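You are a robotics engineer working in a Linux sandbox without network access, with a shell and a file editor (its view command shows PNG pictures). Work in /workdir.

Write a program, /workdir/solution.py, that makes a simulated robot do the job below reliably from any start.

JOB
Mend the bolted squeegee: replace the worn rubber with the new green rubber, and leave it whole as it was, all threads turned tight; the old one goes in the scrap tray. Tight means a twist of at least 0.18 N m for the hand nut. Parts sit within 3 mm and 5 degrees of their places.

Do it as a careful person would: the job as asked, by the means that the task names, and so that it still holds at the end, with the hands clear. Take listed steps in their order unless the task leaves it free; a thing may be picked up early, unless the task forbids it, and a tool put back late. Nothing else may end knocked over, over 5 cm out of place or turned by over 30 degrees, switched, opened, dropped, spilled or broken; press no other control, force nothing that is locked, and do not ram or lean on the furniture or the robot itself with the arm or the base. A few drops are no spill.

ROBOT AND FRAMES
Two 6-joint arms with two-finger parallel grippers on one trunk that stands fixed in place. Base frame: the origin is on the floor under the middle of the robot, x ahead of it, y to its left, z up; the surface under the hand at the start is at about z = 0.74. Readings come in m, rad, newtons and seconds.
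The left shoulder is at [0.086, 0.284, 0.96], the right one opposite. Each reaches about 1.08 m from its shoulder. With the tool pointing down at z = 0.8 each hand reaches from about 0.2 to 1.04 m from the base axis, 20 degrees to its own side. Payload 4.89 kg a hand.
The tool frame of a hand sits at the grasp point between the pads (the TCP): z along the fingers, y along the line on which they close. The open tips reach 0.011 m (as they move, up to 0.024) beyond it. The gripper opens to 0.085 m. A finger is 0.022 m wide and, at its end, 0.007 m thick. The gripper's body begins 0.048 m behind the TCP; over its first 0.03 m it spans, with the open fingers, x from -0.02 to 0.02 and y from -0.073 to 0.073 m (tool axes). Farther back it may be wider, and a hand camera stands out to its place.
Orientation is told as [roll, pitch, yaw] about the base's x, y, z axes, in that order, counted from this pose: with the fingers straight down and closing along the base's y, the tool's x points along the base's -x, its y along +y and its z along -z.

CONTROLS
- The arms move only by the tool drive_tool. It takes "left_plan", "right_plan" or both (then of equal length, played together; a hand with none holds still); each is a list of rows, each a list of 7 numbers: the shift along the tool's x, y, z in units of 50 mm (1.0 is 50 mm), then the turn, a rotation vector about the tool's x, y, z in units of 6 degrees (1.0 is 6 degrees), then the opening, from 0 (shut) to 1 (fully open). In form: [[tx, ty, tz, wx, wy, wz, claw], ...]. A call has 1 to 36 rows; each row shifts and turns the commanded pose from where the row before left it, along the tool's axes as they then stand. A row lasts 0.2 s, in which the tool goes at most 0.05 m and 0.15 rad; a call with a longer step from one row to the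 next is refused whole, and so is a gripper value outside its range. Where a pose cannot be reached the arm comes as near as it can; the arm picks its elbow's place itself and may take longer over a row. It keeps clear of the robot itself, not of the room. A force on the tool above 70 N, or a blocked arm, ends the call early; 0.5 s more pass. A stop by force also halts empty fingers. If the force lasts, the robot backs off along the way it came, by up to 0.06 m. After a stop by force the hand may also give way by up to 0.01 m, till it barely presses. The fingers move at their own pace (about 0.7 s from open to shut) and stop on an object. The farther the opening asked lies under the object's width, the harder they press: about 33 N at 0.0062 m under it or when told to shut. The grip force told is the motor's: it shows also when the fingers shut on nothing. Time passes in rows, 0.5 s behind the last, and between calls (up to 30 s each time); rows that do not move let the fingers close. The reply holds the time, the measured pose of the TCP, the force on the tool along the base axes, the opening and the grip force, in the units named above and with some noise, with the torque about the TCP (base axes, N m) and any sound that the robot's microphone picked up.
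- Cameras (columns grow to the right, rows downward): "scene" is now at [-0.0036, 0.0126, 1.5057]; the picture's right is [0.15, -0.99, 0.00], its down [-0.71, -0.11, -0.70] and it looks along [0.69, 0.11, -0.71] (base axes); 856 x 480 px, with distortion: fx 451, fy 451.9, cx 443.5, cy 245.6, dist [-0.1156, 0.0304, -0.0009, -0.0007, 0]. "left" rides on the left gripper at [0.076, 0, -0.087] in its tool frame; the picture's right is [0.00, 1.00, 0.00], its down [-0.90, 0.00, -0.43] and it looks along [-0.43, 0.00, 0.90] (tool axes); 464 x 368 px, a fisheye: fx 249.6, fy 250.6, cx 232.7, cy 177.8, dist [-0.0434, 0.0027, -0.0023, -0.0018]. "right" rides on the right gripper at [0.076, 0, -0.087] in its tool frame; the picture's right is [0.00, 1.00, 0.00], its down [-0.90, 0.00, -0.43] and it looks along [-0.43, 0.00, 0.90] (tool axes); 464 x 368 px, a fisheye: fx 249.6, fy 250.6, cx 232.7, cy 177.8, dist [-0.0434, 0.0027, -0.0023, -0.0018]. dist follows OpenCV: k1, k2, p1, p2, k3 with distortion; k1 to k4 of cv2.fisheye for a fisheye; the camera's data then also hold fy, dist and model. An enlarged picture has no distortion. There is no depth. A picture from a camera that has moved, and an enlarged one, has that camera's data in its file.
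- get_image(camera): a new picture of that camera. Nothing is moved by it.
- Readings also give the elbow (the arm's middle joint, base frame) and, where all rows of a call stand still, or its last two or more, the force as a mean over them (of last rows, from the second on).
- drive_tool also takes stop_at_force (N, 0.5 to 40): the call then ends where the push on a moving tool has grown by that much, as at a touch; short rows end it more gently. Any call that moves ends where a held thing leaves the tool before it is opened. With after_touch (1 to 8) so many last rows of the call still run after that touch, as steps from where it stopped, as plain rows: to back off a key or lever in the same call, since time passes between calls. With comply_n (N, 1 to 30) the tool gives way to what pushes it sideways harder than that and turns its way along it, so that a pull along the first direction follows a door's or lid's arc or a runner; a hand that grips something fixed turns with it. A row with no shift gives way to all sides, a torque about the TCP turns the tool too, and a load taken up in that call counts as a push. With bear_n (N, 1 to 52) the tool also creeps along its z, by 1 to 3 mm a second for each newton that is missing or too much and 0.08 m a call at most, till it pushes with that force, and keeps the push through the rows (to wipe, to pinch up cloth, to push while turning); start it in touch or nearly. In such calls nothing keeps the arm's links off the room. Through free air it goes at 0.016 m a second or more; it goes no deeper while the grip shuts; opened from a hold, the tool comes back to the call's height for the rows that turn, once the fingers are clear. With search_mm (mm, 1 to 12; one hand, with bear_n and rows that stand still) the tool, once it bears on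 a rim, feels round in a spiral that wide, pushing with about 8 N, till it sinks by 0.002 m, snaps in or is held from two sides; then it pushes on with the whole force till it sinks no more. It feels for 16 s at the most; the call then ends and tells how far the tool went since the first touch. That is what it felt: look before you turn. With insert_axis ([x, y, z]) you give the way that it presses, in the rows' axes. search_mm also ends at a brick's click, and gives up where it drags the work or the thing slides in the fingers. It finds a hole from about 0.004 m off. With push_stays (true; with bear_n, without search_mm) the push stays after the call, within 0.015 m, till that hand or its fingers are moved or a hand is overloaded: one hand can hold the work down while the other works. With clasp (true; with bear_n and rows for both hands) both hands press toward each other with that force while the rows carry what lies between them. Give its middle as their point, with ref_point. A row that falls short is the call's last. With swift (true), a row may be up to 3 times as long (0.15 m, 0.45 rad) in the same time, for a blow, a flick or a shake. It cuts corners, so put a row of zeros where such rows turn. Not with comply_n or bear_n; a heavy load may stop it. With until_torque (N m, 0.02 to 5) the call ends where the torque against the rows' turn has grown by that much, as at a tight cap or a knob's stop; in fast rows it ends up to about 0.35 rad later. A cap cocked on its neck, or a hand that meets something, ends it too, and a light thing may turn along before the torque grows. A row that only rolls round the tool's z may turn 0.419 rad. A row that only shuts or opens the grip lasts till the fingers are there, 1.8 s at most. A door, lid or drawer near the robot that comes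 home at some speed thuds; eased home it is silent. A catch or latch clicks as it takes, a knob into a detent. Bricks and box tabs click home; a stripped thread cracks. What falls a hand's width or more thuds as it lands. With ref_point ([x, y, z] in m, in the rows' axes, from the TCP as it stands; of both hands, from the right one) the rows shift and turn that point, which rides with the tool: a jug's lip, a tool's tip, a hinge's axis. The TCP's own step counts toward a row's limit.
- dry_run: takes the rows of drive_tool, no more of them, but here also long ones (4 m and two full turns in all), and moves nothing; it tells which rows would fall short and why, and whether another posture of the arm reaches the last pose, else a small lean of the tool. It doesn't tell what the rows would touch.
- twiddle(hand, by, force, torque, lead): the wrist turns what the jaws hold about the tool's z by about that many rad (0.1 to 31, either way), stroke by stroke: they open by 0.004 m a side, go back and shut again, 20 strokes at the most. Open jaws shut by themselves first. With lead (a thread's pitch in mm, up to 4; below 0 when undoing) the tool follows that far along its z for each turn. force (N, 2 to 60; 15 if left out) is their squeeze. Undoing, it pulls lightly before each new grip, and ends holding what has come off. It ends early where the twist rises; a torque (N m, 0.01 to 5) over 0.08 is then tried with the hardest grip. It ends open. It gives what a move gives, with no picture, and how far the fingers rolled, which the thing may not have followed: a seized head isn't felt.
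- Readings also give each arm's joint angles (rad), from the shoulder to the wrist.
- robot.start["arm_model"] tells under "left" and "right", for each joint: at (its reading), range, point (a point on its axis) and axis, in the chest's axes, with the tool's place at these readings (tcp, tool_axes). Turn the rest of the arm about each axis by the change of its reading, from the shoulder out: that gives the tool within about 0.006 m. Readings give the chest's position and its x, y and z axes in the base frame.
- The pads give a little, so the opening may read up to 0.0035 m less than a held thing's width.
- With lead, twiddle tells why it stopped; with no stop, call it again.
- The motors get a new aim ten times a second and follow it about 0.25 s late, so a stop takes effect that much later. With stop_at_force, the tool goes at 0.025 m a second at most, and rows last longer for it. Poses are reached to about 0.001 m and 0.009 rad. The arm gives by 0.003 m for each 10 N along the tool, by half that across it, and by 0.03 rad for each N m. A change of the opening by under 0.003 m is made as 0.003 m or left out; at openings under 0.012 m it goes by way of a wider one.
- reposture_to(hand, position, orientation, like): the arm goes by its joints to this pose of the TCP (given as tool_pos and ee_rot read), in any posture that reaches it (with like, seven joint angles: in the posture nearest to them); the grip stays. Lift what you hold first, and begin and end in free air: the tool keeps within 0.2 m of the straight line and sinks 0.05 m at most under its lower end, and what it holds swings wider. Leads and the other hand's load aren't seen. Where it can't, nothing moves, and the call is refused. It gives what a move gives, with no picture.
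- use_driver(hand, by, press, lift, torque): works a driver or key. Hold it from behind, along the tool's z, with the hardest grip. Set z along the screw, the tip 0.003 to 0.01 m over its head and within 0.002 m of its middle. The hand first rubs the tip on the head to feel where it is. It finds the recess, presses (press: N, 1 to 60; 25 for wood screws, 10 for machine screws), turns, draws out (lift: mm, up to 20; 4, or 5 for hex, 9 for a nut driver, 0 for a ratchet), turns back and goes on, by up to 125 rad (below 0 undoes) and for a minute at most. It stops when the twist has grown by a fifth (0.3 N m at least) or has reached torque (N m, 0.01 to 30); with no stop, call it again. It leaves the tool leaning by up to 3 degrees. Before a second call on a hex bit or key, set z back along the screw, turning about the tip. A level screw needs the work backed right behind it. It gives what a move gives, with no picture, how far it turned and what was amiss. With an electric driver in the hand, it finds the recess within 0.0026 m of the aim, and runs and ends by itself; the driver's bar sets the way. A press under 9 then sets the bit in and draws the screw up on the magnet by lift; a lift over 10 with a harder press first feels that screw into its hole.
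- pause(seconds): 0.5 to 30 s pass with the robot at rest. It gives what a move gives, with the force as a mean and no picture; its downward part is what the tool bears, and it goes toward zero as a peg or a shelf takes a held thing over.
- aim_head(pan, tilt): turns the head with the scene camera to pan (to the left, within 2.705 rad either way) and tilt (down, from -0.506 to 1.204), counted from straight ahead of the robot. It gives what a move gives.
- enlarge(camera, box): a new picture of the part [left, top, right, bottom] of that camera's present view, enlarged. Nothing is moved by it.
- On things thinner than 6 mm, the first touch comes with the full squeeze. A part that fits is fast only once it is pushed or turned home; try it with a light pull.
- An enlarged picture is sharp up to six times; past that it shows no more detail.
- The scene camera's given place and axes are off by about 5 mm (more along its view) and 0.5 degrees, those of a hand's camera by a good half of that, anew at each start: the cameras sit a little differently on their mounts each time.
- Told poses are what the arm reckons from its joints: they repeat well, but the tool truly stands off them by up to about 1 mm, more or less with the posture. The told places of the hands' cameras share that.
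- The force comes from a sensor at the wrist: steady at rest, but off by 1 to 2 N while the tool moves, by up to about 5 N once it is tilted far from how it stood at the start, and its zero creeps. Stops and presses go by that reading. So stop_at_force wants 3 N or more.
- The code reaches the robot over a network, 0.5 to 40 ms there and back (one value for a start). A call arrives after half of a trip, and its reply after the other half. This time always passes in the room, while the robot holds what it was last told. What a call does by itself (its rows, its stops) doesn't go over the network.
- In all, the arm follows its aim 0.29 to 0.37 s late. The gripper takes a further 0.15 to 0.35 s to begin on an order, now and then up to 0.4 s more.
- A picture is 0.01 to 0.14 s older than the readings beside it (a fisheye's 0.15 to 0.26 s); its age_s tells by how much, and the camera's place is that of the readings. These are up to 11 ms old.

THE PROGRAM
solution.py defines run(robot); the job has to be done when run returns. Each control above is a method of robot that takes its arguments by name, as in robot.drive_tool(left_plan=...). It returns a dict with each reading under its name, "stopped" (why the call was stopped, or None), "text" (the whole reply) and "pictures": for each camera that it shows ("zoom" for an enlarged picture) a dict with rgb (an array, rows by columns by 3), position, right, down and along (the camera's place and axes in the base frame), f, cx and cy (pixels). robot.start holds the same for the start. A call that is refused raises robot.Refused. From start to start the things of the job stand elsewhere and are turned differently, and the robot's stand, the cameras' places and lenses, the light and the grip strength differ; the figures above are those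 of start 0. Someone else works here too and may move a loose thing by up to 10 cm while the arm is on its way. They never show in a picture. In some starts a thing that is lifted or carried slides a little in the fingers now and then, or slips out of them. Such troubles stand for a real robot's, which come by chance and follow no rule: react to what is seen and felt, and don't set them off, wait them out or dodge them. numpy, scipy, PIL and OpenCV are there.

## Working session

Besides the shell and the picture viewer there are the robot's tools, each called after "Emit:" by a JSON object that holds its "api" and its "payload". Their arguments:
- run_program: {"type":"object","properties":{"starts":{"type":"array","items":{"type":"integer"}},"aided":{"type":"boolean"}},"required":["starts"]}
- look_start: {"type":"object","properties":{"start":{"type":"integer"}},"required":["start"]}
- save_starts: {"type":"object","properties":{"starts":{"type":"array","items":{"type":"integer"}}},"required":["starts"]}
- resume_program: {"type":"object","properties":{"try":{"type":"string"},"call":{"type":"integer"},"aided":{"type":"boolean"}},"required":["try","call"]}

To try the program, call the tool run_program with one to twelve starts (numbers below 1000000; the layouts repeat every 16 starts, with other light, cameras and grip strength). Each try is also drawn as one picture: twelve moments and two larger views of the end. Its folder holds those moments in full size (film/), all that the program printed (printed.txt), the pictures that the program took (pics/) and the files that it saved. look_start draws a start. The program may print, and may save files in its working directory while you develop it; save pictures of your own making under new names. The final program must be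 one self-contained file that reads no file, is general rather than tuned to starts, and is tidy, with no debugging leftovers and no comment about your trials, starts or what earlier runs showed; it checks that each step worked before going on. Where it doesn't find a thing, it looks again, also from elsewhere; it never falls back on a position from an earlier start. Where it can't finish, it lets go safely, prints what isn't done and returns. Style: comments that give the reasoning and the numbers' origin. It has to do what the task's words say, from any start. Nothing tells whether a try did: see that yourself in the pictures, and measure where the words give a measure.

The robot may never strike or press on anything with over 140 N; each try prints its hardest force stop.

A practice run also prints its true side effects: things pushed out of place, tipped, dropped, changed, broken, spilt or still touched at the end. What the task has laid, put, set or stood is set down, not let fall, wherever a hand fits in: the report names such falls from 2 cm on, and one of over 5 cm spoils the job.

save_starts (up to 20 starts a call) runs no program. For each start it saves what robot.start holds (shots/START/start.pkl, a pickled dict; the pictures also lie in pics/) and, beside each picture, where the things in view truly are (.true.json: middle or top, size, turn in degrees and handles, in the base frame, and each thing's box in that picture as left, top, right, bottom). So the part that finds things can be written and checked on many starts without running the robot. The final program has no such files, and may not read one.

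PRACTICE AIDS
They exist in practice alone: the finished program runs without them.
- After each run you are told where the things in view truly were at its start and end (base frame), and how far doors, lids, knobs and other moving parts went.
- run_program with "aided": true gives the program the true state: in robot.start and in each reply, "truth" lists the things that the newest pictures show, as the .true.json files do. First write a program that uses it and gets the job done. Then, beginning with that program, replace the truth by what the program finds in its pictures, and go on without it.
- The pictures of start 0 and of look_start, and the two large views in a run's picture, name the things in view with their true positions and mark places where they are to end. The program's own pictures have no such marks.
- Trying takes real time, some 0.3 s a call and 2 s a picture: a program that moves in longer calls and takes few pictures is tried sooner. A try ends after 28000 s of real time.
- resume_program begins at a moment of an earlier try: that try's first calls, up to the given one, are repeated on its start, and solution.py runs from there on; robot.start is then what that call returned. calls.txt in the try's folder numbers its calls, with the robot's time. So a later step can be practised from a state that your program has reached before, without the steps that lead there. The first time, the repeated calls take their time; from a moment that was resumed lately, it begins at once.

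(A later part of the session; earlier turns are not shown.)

```bash
cd /workdir && ls && wc -l src/*.py && cat src/a_head.py src/b_shapes.py
```

```text
__pycache__
body.py
build.sh
build_inj.sh
dev.py
ed.py
inject.py
lib0.py
mont.py
pics
runs
shots
show.sh
solution.py
src
src_019
start0
t1.py
t10.py
t11.py
t12.py
t13.py
t14.py
t15.py
t2.py
t3.py
t4.py
t5.py
t6.py
t7.py
t8.py
t9.py
tmp
vis.py
   91 src/a_head.py
   80 src/b_shapes.py
  246 src/c_vision.py
  158 src/d_hand.py
  713 src/e_job.py
   19 src/z_debug.py
 1307 total
"""Mend the bolted squeegee.

Nuts off, clamp bar off, worn rubber into the scrap tray, green rubber on, bar on,
nuts on and tight.  The left hand does the work on the squeegee.  The tray lies
beyond its reach, so the right hand takes the worn rubber over from the table.

Every part is found by its colour and then measured by fitting its edges to the
hand camera's picture.  Lengths are in metres, angles in radians, and a pose is a
4 x 4 matrix in the base frame.
"""
import math
from collections import namedtuple

import cv2
import numpy as np
from numpy.linalg import inv, norm
from scipy.spatial.transform import Rotation

MM = 0.001
UP = np.array([0.0, 0.0, 1.0])


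class GiveUp(Exception):
    """The job cannot go on."""


class Lost(Exception):
    """The part is not in the fingers, or not as it should be: it has to be taken anew."""


# ---------------------------------------------------------------------------
# Poses
# ---------------------------------------------------------------------------

def pose_of(position=(0, 0, 0), axes=None):
    pose = np.eye(4)
    pose[:3, 3] = position
    if axes is not None:
        pose[:3, :3] = axes
    return pose


def turn(vector):
    return Rotation.from_rotvec(vector).as_matrix()


def turn_of(axes):
    return Rotation.from_matrix(axes).as_rotvec()


def level(position, yaw):
    return pose_of(position, turn(yaw * UP))


def nudged(pose, step):
    """The pose after a shift (step[:3]) and a turn (step[3:]) in its own axes."""
    return pose @ pose_of(step[:3], turn(step[3:]))


def shifted(pose, shift):
    return pose_of(pose[:3, 3] + shift, pose[:3, :3])


def at_height(pose, z):
    return shifted(pose, (z - pose[2, 3]) * UP)


def carried(pose, points):
    return np.asarray(points) @ pose[:3, :3].T + pose[:3, 3]


def yaw_of(pose):
    return math.atan2(pose[1, 0], pose[0, 0])


def tilt_of(pose):
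    return math.acos(min(1.0, abs(pose[2, 2])))


def wrap(angle):
    return (angle + math.pi) % (2 * math.pi) - math.pi


def unit(vectors):
    return vectors / np.maximum(norm(vectors, axis=-1, keepdims=True), 1e-12)


def ramp(values, low, high):
    return np.clip((values - low) / (high - low), 0, 1).astype(np.float32)


# ---------------------------------------------------------------------------
# Shapes
#
# A part is a list of upright prisms in its own frame: x along its length, y toward
# the squeegee's handle, z up from its underside.  Sizes (mm) were measured in close
# pictures of the parts.
# ---------------------------------------------------------------------------

# points, normals: the outline and its outward normals; sides: which edge a point is on;
# rounding: radius of the top and bottom edges; box: its bounds, to tell what it hides.
Prism = namedtuple("Prism", "points normals sides bottom top rounding colour box")


def block(x, y, z, colour, rounding=0.0, corner=1.5):
    """A box; the outline leaves out so much of each side at its corners."""
    points, normals, sides = [], [], []
    spans, margin = (x, y), rounding + corner
    for side, (axis, end) in enumerate(((0, 0), (0, 1), (1, 0), (1, 1))):
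        low, high = spans[1 - axis]
        for along in np.linspace(low + margin, high - margin, 60 if axis else 16):
            points.append((along, spans[1][end]) if axis else (spans[0][end], along))
            normals.append(np.eye(2)[axis] * (2 * end - 1))
            sides.append(side)
    return Prism(np.array(points) * MM, np.array(normals), np.array(sides), z[0] * MM, z[1] * MM,
                 rounding * MM, colour, np.array([x, y, z]).T * MM)


def disc(centre, radius, z, colour, lobe=0.0, count=60):
    """A round prism; with lobe, its radius swells and shrinks five times round."""
    angle = np.arange(count) * 2 * math.pi / count
    out = np.column_stack([np.cos(angle), np.sin(angle)])
    points = out * (radius + lobe * np.cos(5 * angle))[:, None]
    tangents = np.roll(points, -1, axis=0) - np.roll(points, 1, axis=0)
    box = [[centre[0] - radius - lobe, centre[1] - radius - lobe, z[0]],
           [centre[0] + radius + lobe, centre[1] + radius + lobe, z[1]]]
    return Prism((points + centre) * MM, unit(tangents[:, ::-1] * [1, -1]), np.arange(count) * 4 // count,
                 z[0] * MM, z[1] * MM, 0.0, colour, np.array(box) * MM)


def hole(centre, radius, z):
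    """The upper rim of a hole."""
    rim = disc(centre, radius, (z, z), "hole", count=24)
    return rim._replace(normals=-rim.normals, box=None)


STUDS = (-75.0, 0.0, 75.0)
STUD_TOP = 36 * MM
LENGTH = (-110, 110)
HANDLE = [block((-109.6, 109.6), (38.4, 73.6), (0, 21.2), "blue", rounding=3),
          block((-109.6, 109.6), (-17, 37.4), (0, 7), "grey")]
HANDLE[1].box[1, 1] = 42 * MM  # the plate hides the foot of the blue grip
BAR = [block(LENGTH, (-12, 12), (0, 10), "grey")] + [hole((x, 0), 3.6, 10) for x in STUDS]
GREEN = [block(LENGTH, (-25, 25), (0, 8), "green")] + [hole((x, 11), 3.6, 8) for x in STUDS]
WORN = [block(LENGTH, (-22.5, 25), (0, 8), "brown")] + [hole((x, 11), 3.6, 8) for x in STUDS]
NUT = [disc((0, 0), 12.7, (4, 15.6), "dark", lobe=1.0), hole((0, 0), 3.05, 16.2)]
NUT[0].box[0, 2] = 0         # the knob stands on a narrower collar
TRAY = [block((-133, 133), (-54, 54), (0, 30), "red", corner=12)]

# The colour of a wall seen at a slant, by the colour of the top.  The glossy grip turns grey
# there; the walls of the steel and the nuts mirror the table, so that only their top edge shows.
WALLS = {"blue": "cool", "green": "green", "brown": "brown", "red": "red"}


def finger_reach(gap):
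    """How far the tips reach beyond the TCP: they swing on links 57 mm long."""
    return -0.0328 + math.sqrt(0.057 ** 2 - (gap / 2 - 0.006) ** 2)


def gripper_boxes(gap):
    """Boxes in the tool frame that cover the fingers, their links and the body."""
    half, tip = gap / 2, finger_reach(gap)
    boxes = [np.array([[-0.02, -0.075, -0.12], [0.02, 0.075, -0.054]])]
    for side in ([1, 1, 1], [1, -1, 1]):
        for corners in ([[-0.011, half, tip - 0.04], [0.011, half + 0.01, tip]],
                        [[-0.012, half, -0.06], [0.012, half + 0.035, tip - 0.037]],
                        [[-0.019, 0.4 * half + 0.005, -0.06], [0.019, half + 0.01, tip - 0.052]]):
            boxes.append(np.sort(np.multiply(corners, side), axis=0))
    return boxes
```

```bash
cd /workdir && cat src/c_vision.py
```

```text
# ---------------------------------------------------------------------------
# Seeing
# ---------------------------------------------------------------------------

def behind(box, eye, points, grow):
    """Which of the points the box, grown by so much, hides from the eye (slab test)."""
    rays = points - eye
    rays = np.where(np.abs(rays) < 1e-9, 1e-9, rays)
    low, high = (box[0] - grow - eye) / rays, (box[1] + grow - eye) / rays
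    enter, leave = np.minimum(low, high).max(axis=1), np.maximum(low, high).min(axis=1)
    return (enter < leave) & (enter < 1) & (leave > 0)


def sample(image, pixels):
    pixels = pixels.astype(np.float32)
    return cv2.remap(image, pixels[..., 0], pixels[..., 1], cv2.INTER_LINEAR, borderMode=cv2.BORDER_REPLICATE)


class View:
    """One picture with its camera, and maps of how much each pixel looks like each colour."""

    def __init__(self, picture, mount_error=None):
        self.lens = picture
        self.told = pose_of(picture["position"], np.array([picture[k] for k in ("right", "down", "along")]).T)
        self.told[:3, :3] = turn(turn_of(self.told[:3, :3]))
        self.pose = self.told if mount_error is None else self.told @ mount_error
        self.tool = None   # pose of the hand that carries the camera
        self.gripper = []  # (pose, box) of that hand's fingers and body
        self.screens = []  # the same of all that may stand in the way
        self.rgb = cv2.GaussianBlur(picture["rgb"].astype(np.float32), (0, 0), 0.6)

        # Log colour ratios, counted from those of the wooden top, do not change with light,
        # shadow or colour cast.  As (red/green, blue/green) they are about: handle (-0.5, 0.8),
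        # new rubber (-1.0, -0.2), tray (0.9, 0.2), steel and nuts (-0.2, 0.3), old rubber (0.1, -0.1).
        log = np.log(self.rgb + 6)
        a, b, light = log[..., 0] - log[..., 1], log[..., 2] - log[..., 1], log[..., 1]
        wood = (a > 0) & (a < 0.3) & (b > -0.5) & (b < -0.18) & (light > 3.5)
        if wood.any():
            a, b, light = a - np.median(a[wood]), b - np.median(b[wood]), light - np.median(light[wood])
        blue, green, red = ramp(b, 0.38, 0.6), ramp(-a - 2 * b, 0.15, 0.55), ramp(a, 0.3, 0.7)
        cool = ramp(b - a, 0.12, 0.36) * (1 - green)
        self.maps = {"blue": blue, "green": green, "red": red, "cool": cool, "grey": cool * (1 - blue),
                     "dark": cool * (1 - blue) * ramp(-light, 0.05, 0.4), "brown": ramp(a - b, 0.06, 0.17) * (1 - red),
                     "wood": 1 - ramp(np.hypot(a, b), 0.08, 0.16)}
        # A fisheye's picture is black outside its circle.
        lit = cv2.morphologyEx((picture["rgb"].max(axis=2) > 3).astype(np.uint8), cv2.MORPH_CLOSE, np.ones((5, 5)))
        self.lit = cv2.erode(lit, np.ones((7, 7)), borderValue=0) > 0

    def project(self, points, pose=None):
        local = carried(inv(self.pose if pose is None else pose), points)
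        depth = np.maximum(local[..., 2], 1e-4)
        x, y = local[..., 0] / depth, local[..., 1] / depth
        lens, r2 = self.lens, np.minimum(x * x + y * y, 1e4) + 1e-12
        k = lens.get("dist")
        if lens.get("model") == "fisheye":
            t = np.arctan(np.sqrt(r2))
            scale = t * (1 + k[0] * t ** 2 + k[1] * t ** 4 + k[2] * t ** 6 + k[3] * t ** 8) / np.sqrt(r2)
            x, y = x * scale, y * scale
        elif k is not None:
            scale = 1 + k[0] * r2 + k[1] * r2 ** 2 + k[4] * r2 ** 3
            x, y = (x * scale + 2 * k[2] * x * y + k[3] * (r2 + 2 * x * x),
                    y * scale + k[2] * (r2 + 2 * y * y) + 2 * k[3] * x * y)
        pixels = np.stack([lens["cx"] + lens["f"] * x, lens["cy"] + lens.get("fy", lens["f"]) * y], axis=-1)
        return np.clip(pixels, -1e4, 1e4)

    def shows(self, points):
        """Which of the points lie in the picture with nothing known in front of them."""
        column, row = np.round(self.project(points)).astype(int).T
        seen = self.lit[np.clip(row, 0, len(self.lit) - 1), np.clip(column, 0, self.lit.shape[1] - 1)]
        for pose, box in self.screens:
            into = inv(pose)
            seen &= ~behind(box, carried(into, self.pose[:3, 3]), carried(into, points), 1.5 * MM)
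        return seen

    def plan(self, colour, centre, span, cell):
        """A colour map laid flat on the level through centre: (values, what is seen, places)."""
        steps = np.arange(-round(span / cell), round(span / cell) + 1) * cell
        places = np.stack([*np.meshgrid(steps, steps), np.zeros((len(steps),) * 2)], axis=-1) + centre
        seen = self.shows(places.reshape(-1, 3)).reshape(places.shape[:2]).astype(np.float32)
        return sample(self.maps[colour], self.project(places)) * seen, seen, places


def find(view, prism, near, span):
    """Rough places of a prism near a point of its underside's level: [(score, pose)], best first.

    A box of its size is slid and turned over the flat colour map.  The score is the
    share of the box in that colour, less what spills over into a 10 mm rim round it."""
    size, middle = prism.box[1] - prism.box[0], prism.box.mean(axis=0)
    small = size[0] < 0.05
    cell = 1.5 * MM if small else 3 * MM
    height = middle[2] if small else prism.top - prism.rounding
    values, seen, places = view.plan(prism.colour, near + height * UP, span + size[0] / 2, cell)
    inner = [int(s / cell) // 2 * 2 + 1 for s in size[:2] * (0.8 if small else 1)]
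    outer = [int((s + 0.02) / cell) // 2 * 2 + 1 for s in size[:2]]
    shape, centre = values.shape, (len(values) - 1) / 2
    best, best_yaw = np.full(shape, -1.0), np.zeros(shape)
    for degrees in ([0] if small else range(0, 180, 3)):
        spin = cv2.getRotationMatrix2D((centre, centre), degrees, 1)
        colour, known = cv2.warpAffine(values, spin, shape), cv2.warpAffine(seen, spin, shape)
        inside = cv2.blur(colour, inner)
        rim = (cv2.blur(colour, outer) * np.prod(outer) - inside * np.prod(inner)) / (np.prod(outer) - np.prod(inner))
        score = inside - 0.5 * (cv2.blur(known, inner) - inside) - rim
        score = cv2.warpAffine(score, spin, shape, flags=cv2.WARP_INVERSE_MAP | cv2.INTER_LINEAR)
        best_yaw[score > best] = math.radians(degrees)
        best = np.maximum(best, score)
    best[norm(places[..., :2] - near[:2], axis=-1) > span] = -1
    found = []
    while len(found) < 5 and best.max() > 0.2:
        peak = np.unravel_index(best.argmax(), shape)
        found.append((best[peak], level(places[peak] - height * UP, best_yaw[peak]) @ pose_of(-middle * [1, 1, 0])))
        best[norm(places - places[peak], axis=-1) < size[0] * (0.8 if small else 0.25)] = -1
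    return found


# points: in the part's frame; pixels, normals: in the picture, the normals outward;
# names: which edge each point is on; feet: whether at the foot of a wall;
# rim: whether on the outline of the part's colour; outer: whether on its silhouette.
Edges = namedtuple("Edges", "points pixels normals names feet rim outer")


def edges(view, shape, pose):
    """The edges of a part that a view should show."""
    eye = carried(inv(pose), view.pose[:3, 3])
    found = []
    for index, prism in enumerate(shape):
        flat = np.column_stack([prism.points, np.zeros(len(prism.points))])
        normal = np.column_stack([prism.normals, np.zeros(len(flat))])
        tangent, r = np.cross(UP, normal), prism.rounding
        # A wall that faces the eye shows its foot, and its top edge unless that is rounded.
        facing = (np.sum(normal * (eye - flat), axis=1) > 0) & (prism.top > prism.bottom)
        coloured = facing & (prism.colour in WALLS)
        for foot, keep, rim in ((False, ~facing | (r == 0), ~coloured), (True, facing, coloured)):
            core = flat - r * normal + (prism.bottom + r if foot else prism.top - r) * UP
            out = unit(np.cross(tangent, eye - core))
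            found.append([a[keep] for a in (core + r * out, tangent, out, index * 8 + foot * 4 + prism.sides,
                                            np.full(len(flat), foot), rim & (index == 0), (facing == foot) & (index == 0))])
    points, along, outward, names, feet, rim, outer = map(np.concatenate, zip(*found))
    seen = view.shows(carried(pose, points))
    for index, prism in enumerate(shape):
        if prism.box is not None:
            seen &= (names // 8 == index) | ~behind(prism.box, eye, points, -max(0.3 * MM, 0.3 * prism.rounding))
    pixels = view.project(carried(pose, points))
    normals = unit(view.project(carried(pose, points + 0.1 * MM * along)) - pixels)[:, ::-1] * [1, -1]
    normals *= np.sign(np.sum(normals * (view.project(carried(pose, points + 0.1 * MM * outward)) - pixels), axis=1))[:, None]
    return Edges(*(a[seen] for a in (points, pixels, normals, names, feet, rim, outer)))


def edge_offsets(view, shown, reach, colour=None):
    """How far along its normal each edge point is really seen (px), and how clearly (0 to 1).

    With a colour it is where that colour ends; without, the sharpest change of any kind."""
    if not len(shown.points):
        return np.zeros(0), np.zeros(0)
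    half = 5 if colour else 1  # half-pixel steps on either side that are compared
    steps = np.arange(-round(2 * reach) - half, round(2 * reach) + half + 1) * 0.5
    pixels = shown.pixels[:, None] + steps[:, None] * shown.normals[:, None]
    if colour:
        line = np.where(shown.feet[:, None], sample(view.maps[WALLS.get(colour, colour)], pixels), sample(view.maps[colour], pixels))
    else:
        line = sample(view.rgb, pixels)
    count, offsets = len(steps) - 2 * half, steps[half + 1:-half - 1]
    change = sum(line[:, i:i + count] - line[:, 2 * half - i:2 * half - i + count] for i in range(half)) / half
    # Grain is 2 to 4 grey levels a pixel, so a change of 20 levels is a sure edge.
    change = change / 0.6 * shown.rim[:, None] if colour else norm(change, axis=-1) / 20
    before, here, after = change[:, :-2], change[:, 1:-1], change[:, 2:]
    peaks = np.where((here >= before) & (here > after), here, 0)
    pick = np.arange(len(pixels)), (peaks * np.exp(-0.5 * (offsets / (0.8 * reach)) ** 2)).argmax(axis=1)
    between = 0.25 * (before - after)[pick] / np.minimum((before - 2 * here + after)[pick], -1e-6)
    return offsets[pick[1]] + np.clip(between, -0.25, 0.25), ramp(peaks[pick], 0.25, 1)


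def agreement(views, shape, pose):
    """How much of a part's outline the pictures show where it should be (the worse of its ends and
    its long sides; none if its top has the wrong colour), and whether both were in view.

    A wall may melt into the background or into the part's top, by shadow or by what it
    mirrors, so the better of the silhouette and the top's outline counts."""
    prism, found, total, inside = shape[0], np.zeros((2, 2)), np.zeros((2, 2)), []
    top = np.column_stack([prism.points - 7 * MM * prism.normals, np.full(len(prism.points), prism.top)])
    for view in views:
        shown = edges(view, shape, pose)
        (wide, coloured), (close, sharp) = edge_offsets(view, shown, 3.0, prism.colour), edge_offsets(view, shown, 2.0)
        hits = ((coloured > 0.3) & (np.abs(wide) < 1.5)) | ((sharp > 0.3) & (np.abs(close) < 1))
        for way, outline in enumerate((shown.outer, shown.outer if prism.rounding else shown.names < 4)):
            kinds = shown.names[outline] // 2 % 2
            found[way] += np.bincount(kinds, hits[outline], 2)
            total[way] += np.bincount(kinds, minlength=2)
        points = carried(pose, top)
        inside.extend(sample(view.maps[prism.colour], view.project(points)[None])[0][view.shows(points)])
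    if total.max(axis=1).min() < 10 or len(inside) < 5 or np.mean(inside) < 0.3:
        return 0.0, False
    return np.where(total >= 6, found / np.maximum(total, 1), 1).min(axis=1).max(), total[0].min() >= 6


# share, whole: see agreement(); mount: the correction of the camera's pose.
Fit = namedtuple("Fit", "pose share whole mount")


def fit(views, shape, guess, freedom, reach, mount_freedom=np.zeros(6)):
    """Move a part from a guess, by about its freedom at most, till its edges lie on the pictures'.

    The colour's outline, which cannot be mistaken, is matched first, from reach pixels
    away (0 leaves that out).  Then all edges are matched to the brightness, which is sharper."""
    scale = np.concatenate([freedom, mount_freedom])
    free, state, cameras = np.flatnonzero(scale), np.zeros(12), [view.pose for view in views]
    colour = shape[0].colour
    stages = [(max(4.0, share * reach), colour) for share in (1, 0.6, 0.3) if reach]
    for distance, by in stages + [(2.5, None), (2.0, None)]:
        matches, weights = [], []
        for view in views:
            shown = edges(view, shape, nudged(guess, state[:6]))
            offsets, clear = edge_offsets(view, shown, distance, by)
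            matches.append((shown.points, shown.pixels + offsets[:, None] * shown.normals, shown.normals))
            # Points on one edge share their errors: a whole edge is worth about 8 of them.
            weights.extend(clear * np.minimum(1, 8 / np.bincount(shown.names, minlength=1)[shown.names]))

        def misses(trial):
            pose = nudged(guess, trial[:6])
            return np.concatenate([np.sum((view.project(carried(pose, points), nudged(camera, trial[6:])) - seen) * normals, axis=1)
                                   for view, camera, (points, seen, normals) in zip(views, cameras, matches)])

        miss, step = misses(state), np.zeros(len(free))
        slopes = np.column_stack([(misses(state + 1e-3 * scale[i] * np.eye(12)[i]) - miss) / 1e-3 for i in free])
        # Least squares with Cauchy weights of shrinking width; a good point is off by about half a pixel.
        for width in np.geomspace(distance, max(0.5, distance / 8), 6):
            weight = np.array(weights) / (1 + ((miss + slopes @ step) / width) ** 2) / 0.5 ** 2
            step = -np.linalg.solve(slopes.T @ (slopes * weight[:, None]) + np.eye(len(free)),
                                    slopes.T @ (weight * miss) + state[free] / scale[free])
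        state[free] += step * scale[free]
        for view, camera in zip(views, cameras):
            view.pose = nudged(camera, state[6:])
    pose = nudged(guess, state[:6])
    result = Fit(pose, *agreement(views, shape, pose), nudged(np.eye(4), state[6:]))
    for view, camera in zip(views, cameras):
        view.pose = camera
    return result


def likeliest(views, shape, poses):
    """The pose at which the most of a part's edges lie on edges of the pictures."""
    def score(pose):
        marks = [edge_offsets(view, edges(view, shape, pose), 2.0) for view in views]
        return sum(np.sum(clear * np.exp(-offsets ** 2) - 0.3) for offsets, clear in marks)
    return max(poses, key=score)
```

```bash
cd /workdir && cat src/d_hand.py src/z_debug.py inject.py build.sh build_inj.sh show.sh ed.py dev.py
```

```text
# ---------------------------------------------------------------------------
# Moving
# ---------------------------------------------------------------------------

DOWN = np.diag([-1.0, 1.0, -1.0])  # the tool's axes at zero roll, pitch and yaw
OPEN = 0.085
WRIST_RANGE = 2.9                  # the last joint stops at 3.05 rad either way


def corners(box):
    return np.array([[x, y, z] for x in box[:, 0] for y in box[:, 1] for z in box[:, 2]])


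def apart(first, second, box):
    """How far a box's corners lie apart in two poses, at most."""
    return norm(carried(first, corners(box)) - carried(second, corners(box)), axis=1).max()


class Hand:
    """One arm.  It keeps the commanded pose itself, since rows count from there."""

    def __init__(self, robot, side):
        self.robot, self.side, self.sign = robot, side, 1 if side == "left" else -1
        self.read(robot.start)
        self.aim, self.opening = self.pose, min(self.gap, OPEN)
        self.mount = inv(self.pose) @ View(robot.start["pictures"][side]).told
        self.mount_error = None
        self.load = None   # the part in the fingers
        self.grasp = None  # its pose in the tool frame

    def read(self, reply):
        side = self.side
        self.pose = pose_of(reply[side + "_tool_pos"], Rotation.from_euler("xyz", reply[side + "_ee_rot"]).as_matrix() @ DOWN)
        self.gap = reply[side + "_finger_gap"]
        self.force = np.array(reply.get(side + "_mean force", reply[side + "_force"]))
        self.twist = reply[side + "_torque"][2]  # positive where a clockwise turn is resisted
        self.reply = reply

    # The arm model gives: first axis at (0.06, +-0.42), shoulder at z 0.96, upper arm and
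    # forearm 0.817 together, wrist offsets 0.127 sideways and 0.1 outward, 0.242 on to the TCP.

    def arm_plane(self, pose):
        """The heading of the arm's plane, and how far its two long links have to stretch."""
        wrist = carried(pose, [0, 0, -0.242]) - [0.06, 0.42 * self.sign, 0.96]
        heading = math.atan2(wrist[1], wrist[0]) + self.sign * math.asin(0.127 / max(norm(wrist[:2]), 0.127))
        outward = np.array([math.cos(heading), math.sin(heading), 0])
        wrist -= 0.1 * unit(np.cross(pose[:3, 2], np.cross(UP, outward)))
        return heading, math.hypot(wrist @ outward, wrist[2])

    def wrist(self, pose):
        """The angle of the last joint at a pose, counted like a yaw."""
        return wrap(yaw_of(pose) + math.pi - self.arm_plane(pose)[0])

    def with_wrist(self, pose, angle):
        return nudged(pose, [0, 0, 0, 0, 0, self.wrist(pose) - angle])

    def reaches(self, pose):
        return self.arm_plane(pose)[1] < 0.809  # the elbow keeps a little bend

    def leaned(self, pose, headroom=0.01, axis=None):
        """The pose, leaned outward about the TCP just enough to be reached, and so much higher too."""
        heading = self.arm_plane(pose)[0]
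        sideways = np.array([math.sin(heading), -math.cos(heading), 0])
        axis = sideways if axis is None else axis * np.sign(axis @ sideways)
        for lean in np.arange(0, 0.7, 0.01):
            tried = pose_of(pose[:3, 3], turn(lean * axis) @ pose[:3, :3])
            if self.reaches(shifted(tried, headroom * UP)):
                return tried
        raise GiveUp(f"the {self.side} hand cannot reach {np.round(pose[:3, 3], 2)}")

    def drive(self, steps, **stops):
        """Run (pose, opening) steps, one a row.  Tells whether they were stopped early."""
        stopped = False
        for first in range(0, len(steps), 36):
            rows = []
            for pose, self.opening in steps[first:first + 36]:
                step = inv(self.aim) @ pose
                rows.append([*map(float, step[:3, 3] / 0.05), *map(float, turn_of(step[:3, :3]) / math.radians(6)),
                             float(self.opening / OPEN)])
                self.aim = pose
            reply = self.robot.drive_tool(**{self.side + "_plan": rows}, **stops)
            self.read(reply)
            stopped = bool(reply["stopped"])
            if stopped:
                self.aim = self.pose
                break
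        # The pads give by up to 3.5 mm; any less between them, and the part is gone.
        if self.load and self.gap < self.load.size[1] - 6 * MM:
            raise Lost(f"the {self.load.name} slipped out of the fingers")
        return stopped

    def line(self, start, end, pace, opening=None):
        """Steps along a straight line, pace metres a row, turning the way the wrist has room for."""
        opening = self.opening if opening is None else opening
        spin = self.wrist(end) - self.wrist(start) + wrap(self.arm_plane(end)[0] - self.arm_plane(start)[0])
        rest = turn_of((turn(spin * UP) @ start[:3, :3]).T @ end[:3, :3])
        shift = end[:3, 3] - start[:3, 3]
        count = math.ceil(max(norm(shift) / pace, (abs(spin) + norm(rest)) / 0.13, 1))
        return [(pose_of(start[:3, 3] + t * shift, turn(t * spin * UP) @ start[:3, :3] @ turn(t * rest)), opening)
                for t in np.arange(1, count + 1) / count]

    def move(self, target, pace, opening=None, rest=0, **stops):
        """Go straight to a pose; rows of rest let the arm settle, and average the force."""
        steps = self.line(self.aim, target, pace, opening)
        return self.drive(steps + steps[-1:] * rest, **stops)

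    def roll(self, angle, pace, opening, lead=0.0, start=None):
        """Steps that turn the tool clockwise about its axis and sink it by lead each turn."""
        count = math.ceil(max(abs(angle) / pace, 1))
        start = self.aim if start is None else start
        return [(nudged(start, [0, 0, lead * a / (2 * math.pi), 0, 0, a]), opening)
                for a in angle * np.arange(1, count + 1) / count]

    def grip(self, opening):
        self.drive([(self.aim, opening)])

    def overhang(self, pose):
        """How far the fingers, or what they hold, hang below the TCP at a pose."""
        lowest = min(carried(pose, corners(box))[:, 2].min() for box in gripper_boxes(0.04))
        if self.load:
            lowest = min(lowest, carried(pose @ self.grasp, corners(self.load.box))[:, 2].min())
        return pose[2, 3] - lowest

    def travel(self, target, clear, opening=None):
        """Up till everything is over the level clear, across, and straight down to the target."""
        pace = 0.02 if self.load else 0.04
        height = max(clear + max(self.overhang(self.aim), self.overhang(target)), target[2, 3])
        stopped = False
        if self.aim[2, 3] < height - 8 * MM:
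            stopped = self.move(self.leaned(at_height(self.aim, height), 0), pace / 2)
        above = self.leaned(at_height(target, height), 0)
        stopped = stopped or self.move(above, pace, opening)
        stopped = stopped or self.move(target, max(3 * MM, (height - target[2, 3]) / 4), rest=2)
        if stopped:
            raise GiveUp(f"the {self.side} arm was stopped on its way: {self.reply['stopped']}")
        if norm(self.pose[:3, 3] - target[:3, 3]) > 2.5 * MM:
            self.aim = self.pose
            self.move(target, 0.01, rest=2)

    def home_in(self, target, arm):
        """Bring the reading itself to a pose, as judged so far from the TCP.  The joints move in steps
        of about 1 mm and 0.4 degrees, so that half a step is as near as they come."""
        aim = target
        for _ in range(4):
            self.move(aim, 3 * MM, rest=1)
            shift, spin = target[:3, 3] - self.pose[:3, 3], wrap(yaw_of(target) - yaw_of(self.pose))
            if norm(shift[:2]) + abs(spin) * arm < 0.5 * MM:
                break
            aim = pose_of(aim[:3, 3] + 0.7 * shift, turn(0.7 * spin * UP) @ aim[:3, :3])

    def look(self):
        """A picture from the hand's camera, with the tool's pose as the picture tells it."""
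        view = View(self.robot.get_image(camera=self.side)["pictures"][self.side], self.mount_error)
        view.tool = view.told @ inv(self.mount)
        view.screens = view.gripper = [(view.tool, box) for box in gripper_boxes(self.gap)]
        return view


np.set_printoptions(precision=2, suppress=True, linewidth=200)
_n = [0]
def LOG(*a):
    with open('debug.txt', 'a') as f: print(*a, file=f)
def DEBUG(job, views, part, found, held=None, was=None):
    _n[0] += 1
    P = found.pose
    txt = f"  fit{_n[0]} {part.name} n{len(views)} share {found.share:.2f} {'' if found.whole else 'NOEND'} {P[:3,3]*1000} yaw {math.degrees(yaw_of(P)):.2f} tilt {math.degrees(tilt_of(P)):.1f}"
    if held is not None:
        D = inv(was) @ held
        txt += f" held {held[:3,3]*1000} change {D[:3,3]*1000} {np.degrees(turn_of(D[:3,:3]))}"
    LOG(txt)
    ims = []
    for v in views[-2:]:
        im = cv2.resize(np.ascontiguousarray(v.lens['rgb'][:, :, ::-1]), None, fx=2, fy=2, interpolation=cv2.INTER_CUBIC)
        px = edges(v, part.shape, P).pixels
        for q in px: cv2.circle(im, (int(round((q[0] + .5) * 32 - 8)), int(round((q[1] + .5) * 32 - 8))), 16, (0, 255, 255), -1, cv2.LINE_AA, 4)
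        ims.append(im)
    cv2.imwrite(f"fit{_n[0]:03d}.jpg", np.hstack(ims))

# ---- practice only: deliberate drops ----
import random
_drive, _look, _inspect = Hand.drive, Hand.look, Job.inspect
_rng, _drops, _truth = random.Random(), {}, [None]
RATE = {'nut': NUT_RATE, 'strip': STRIP_RATE}
def _inj_drive(self, steps, **stops):
    part = self.load
    if part and _drops.get(part.name, 0) < (2 if part.is_nut else 4) and steps[0][1] == 0:
        for k, (pose, o) in enumerate(steps):
            P, job = pose @ self.grasp, _job[0]
            near = min(norm(P[:2, 3] - o.pose[:2, 3]) for o in (job.squeegee, job.tray)) < 0.17 or P[0, 3] > job.squeegee.pose[0, 3]
            near = near and (not part.is_nut or job.bar in job.stack and job.green in job.stack)
            if near and P[2, 3] > 0.74 + 0.036 and _rng.random() < RATE['nut' if part.is_nut else 'strip']:
                _drops[part.name] = _drops.get(part.name, 0) + 1
                self.load = None
                wide = min(OPEN, part.size[1] + 0.014)
                if k: _drive(self, steps[:k])
                _drive(self, [(p, wide) for p, _ in steps[k:k + 3]] + [(steps[min(k + 2, len(steps) - 1)][0], wide)])
                self.load = part
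                raise Lost(f"INJ {part.name}")
    return _drive(self, steps, **stops)
def _inj_look(self):
    robot = self.robot
    class R:
        def get_image(_, **k):
            r = robot.get_image(**k); _truth[0] = r.get('truth'); return r
    self.robot = R()
    try: return _look(self)
    finally: self.robot = robot
def _inj_inspect(self, hand, part, then=None):
    try: return _inspect(self, hand, part, then)
    finally:
        c = carried(part.pose, part.box.mean(axis=0)) * 1000
        ts = [t for t in _truth[0] or [] if t['name'] in part.name and 'centre' in t]
        t = min(ts, key=lambda t: norm(np.array(t['centre']) * 1000 - c)) if ts else None
        rel = inv(self.squeegee.pose) @ part.pose
        LOG("SEEN", part.name, "rel", np.round(rel[:3, 3] * 1000), round(math.degrees(yaw_of(rel))), "pitch", round(math.degrees(math.asin(part.pose[2, 0]))), "roll", round(math.degrees(math.asin(part.pose[2, 1]))),
            *(("| off", np.round(np.array(t['centre']) * 1000 - c, 1), "true tilt", t['tilt']) if t else ("| no truth",)), "fit", _n[0])
Hand.drive, Hand.look, Job.inspect = _inj_drive, _inj_look, _inj_inspect
_print = print
def print(*a, **k):
    if k: return _print(*a, **k)
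    LOG("PRINT", *a)
    if not str(a[0]).startswith(("Once", "Looking")): _print(*a)
_job, _init = [None], Job.__init__
def _inj_init(self, robot):
    _init(self, robot); _job[0] = self
Job.__init__ = _inj_init
#!/bin/bash
cd /workdir; cat src/*.py > solution.py; python -m py_compile solution.py && wc -l solution.py
#!/bin/sh
cd /workdir; cat src/*.py > solution.py; sed "s/NUT_RATE/$1/; s/STRIP_RATE/$2/" inject.py >> solution.py; python -c "import solution"
#!/bin/sh
grep -hE "^==|^SEEN|^LOST|weight|^PRINT (Look|Stop)" $1/debug.txt | sed 's/ stopped in row.*//; s/ None$//; s/  */ /g' | cut -c1-150
def sub(path, old, new):
    path = '/workdir/src/' + {'a':'a_head.py','b':'b_shapes.py','c':'c_vision.py','d':'d_hand.py','e':'e_job.py'}[path]
    s = open(path).read()
    assert s.count(old) == 1, (path, old, s.count(old))
    open(path, 'w').write(s.replace(old, new))
def between(path, start, end, new):
    path = '/workdir/src/' + {'a':'a_head.py','b':'b_shapes.py','c':'c_vision.py','d':'d_hand.py','e':'e_job.py'}[path]
    s = open(path).read()
    assert s.count(start) == 1, (start, s.count(start))
    a = s.index(start); b = s.index(end, a)
    open(path, 'w').write(s[:a] + new + s[b:])
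import json,cv2,numpy as np,glob,os
_src=''.join(open('/workdir/src/'+f).read() for f in sorted(os.listdir('/workdir/src')) if f.endswith('.py'))
exec(compile(_src,'solution','exec'))
np.set_printoptions(precision=2,suppress=True,linewidth=200)
def loadpic(path):
    c=json.load(open(path[:-4]+'.json')); c['rgb']=cv2.imread(path)[:,:,::-1].copy(); return c
_al=unit(np.array([-0.4306,0,0.9025])); MOUNT=pose_of([0.0763,0,-0.0867],np.array([[0,1,0],np.cross(_al,[0,1,0]),_al]).T)
def handview(path,gap,C=None):
    v=View(loadpic(path),C); v.tool=v.told@inv(MOUNT); v.screens=v.gripper=[(v.tool,b) for b in gripper_boxes(gap)]; return v
def placed(shape,shift):
    s=np.array(shift)*MM
    return [p._replace(points=p.points+s[:2],bottom=p.bottom+s[2],top=p.top+s[2],box=None if p.box is None else p.box+s) for p in shape]
def overlay(v,items,k=3,crop=None):
    im=cv2.resize(v.lens['rgb'][:,:,::-1],None,fx=k,fy=k,interpolation=cv2.INTER_CUBIC)
    for shape,pose in items:
        px=edges(v,shape,pose).pixels
        for q in px: cv2.circle(im,(int(round((q[0]+.5)*k*16-8)),int(round((q[1]+.5)*k*16-8))),16,(0,255,255),-1,cv2.LINE_AA,4)
    return im

def DEBUG(*a,**k): pass
def LOG(*a): pass
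```

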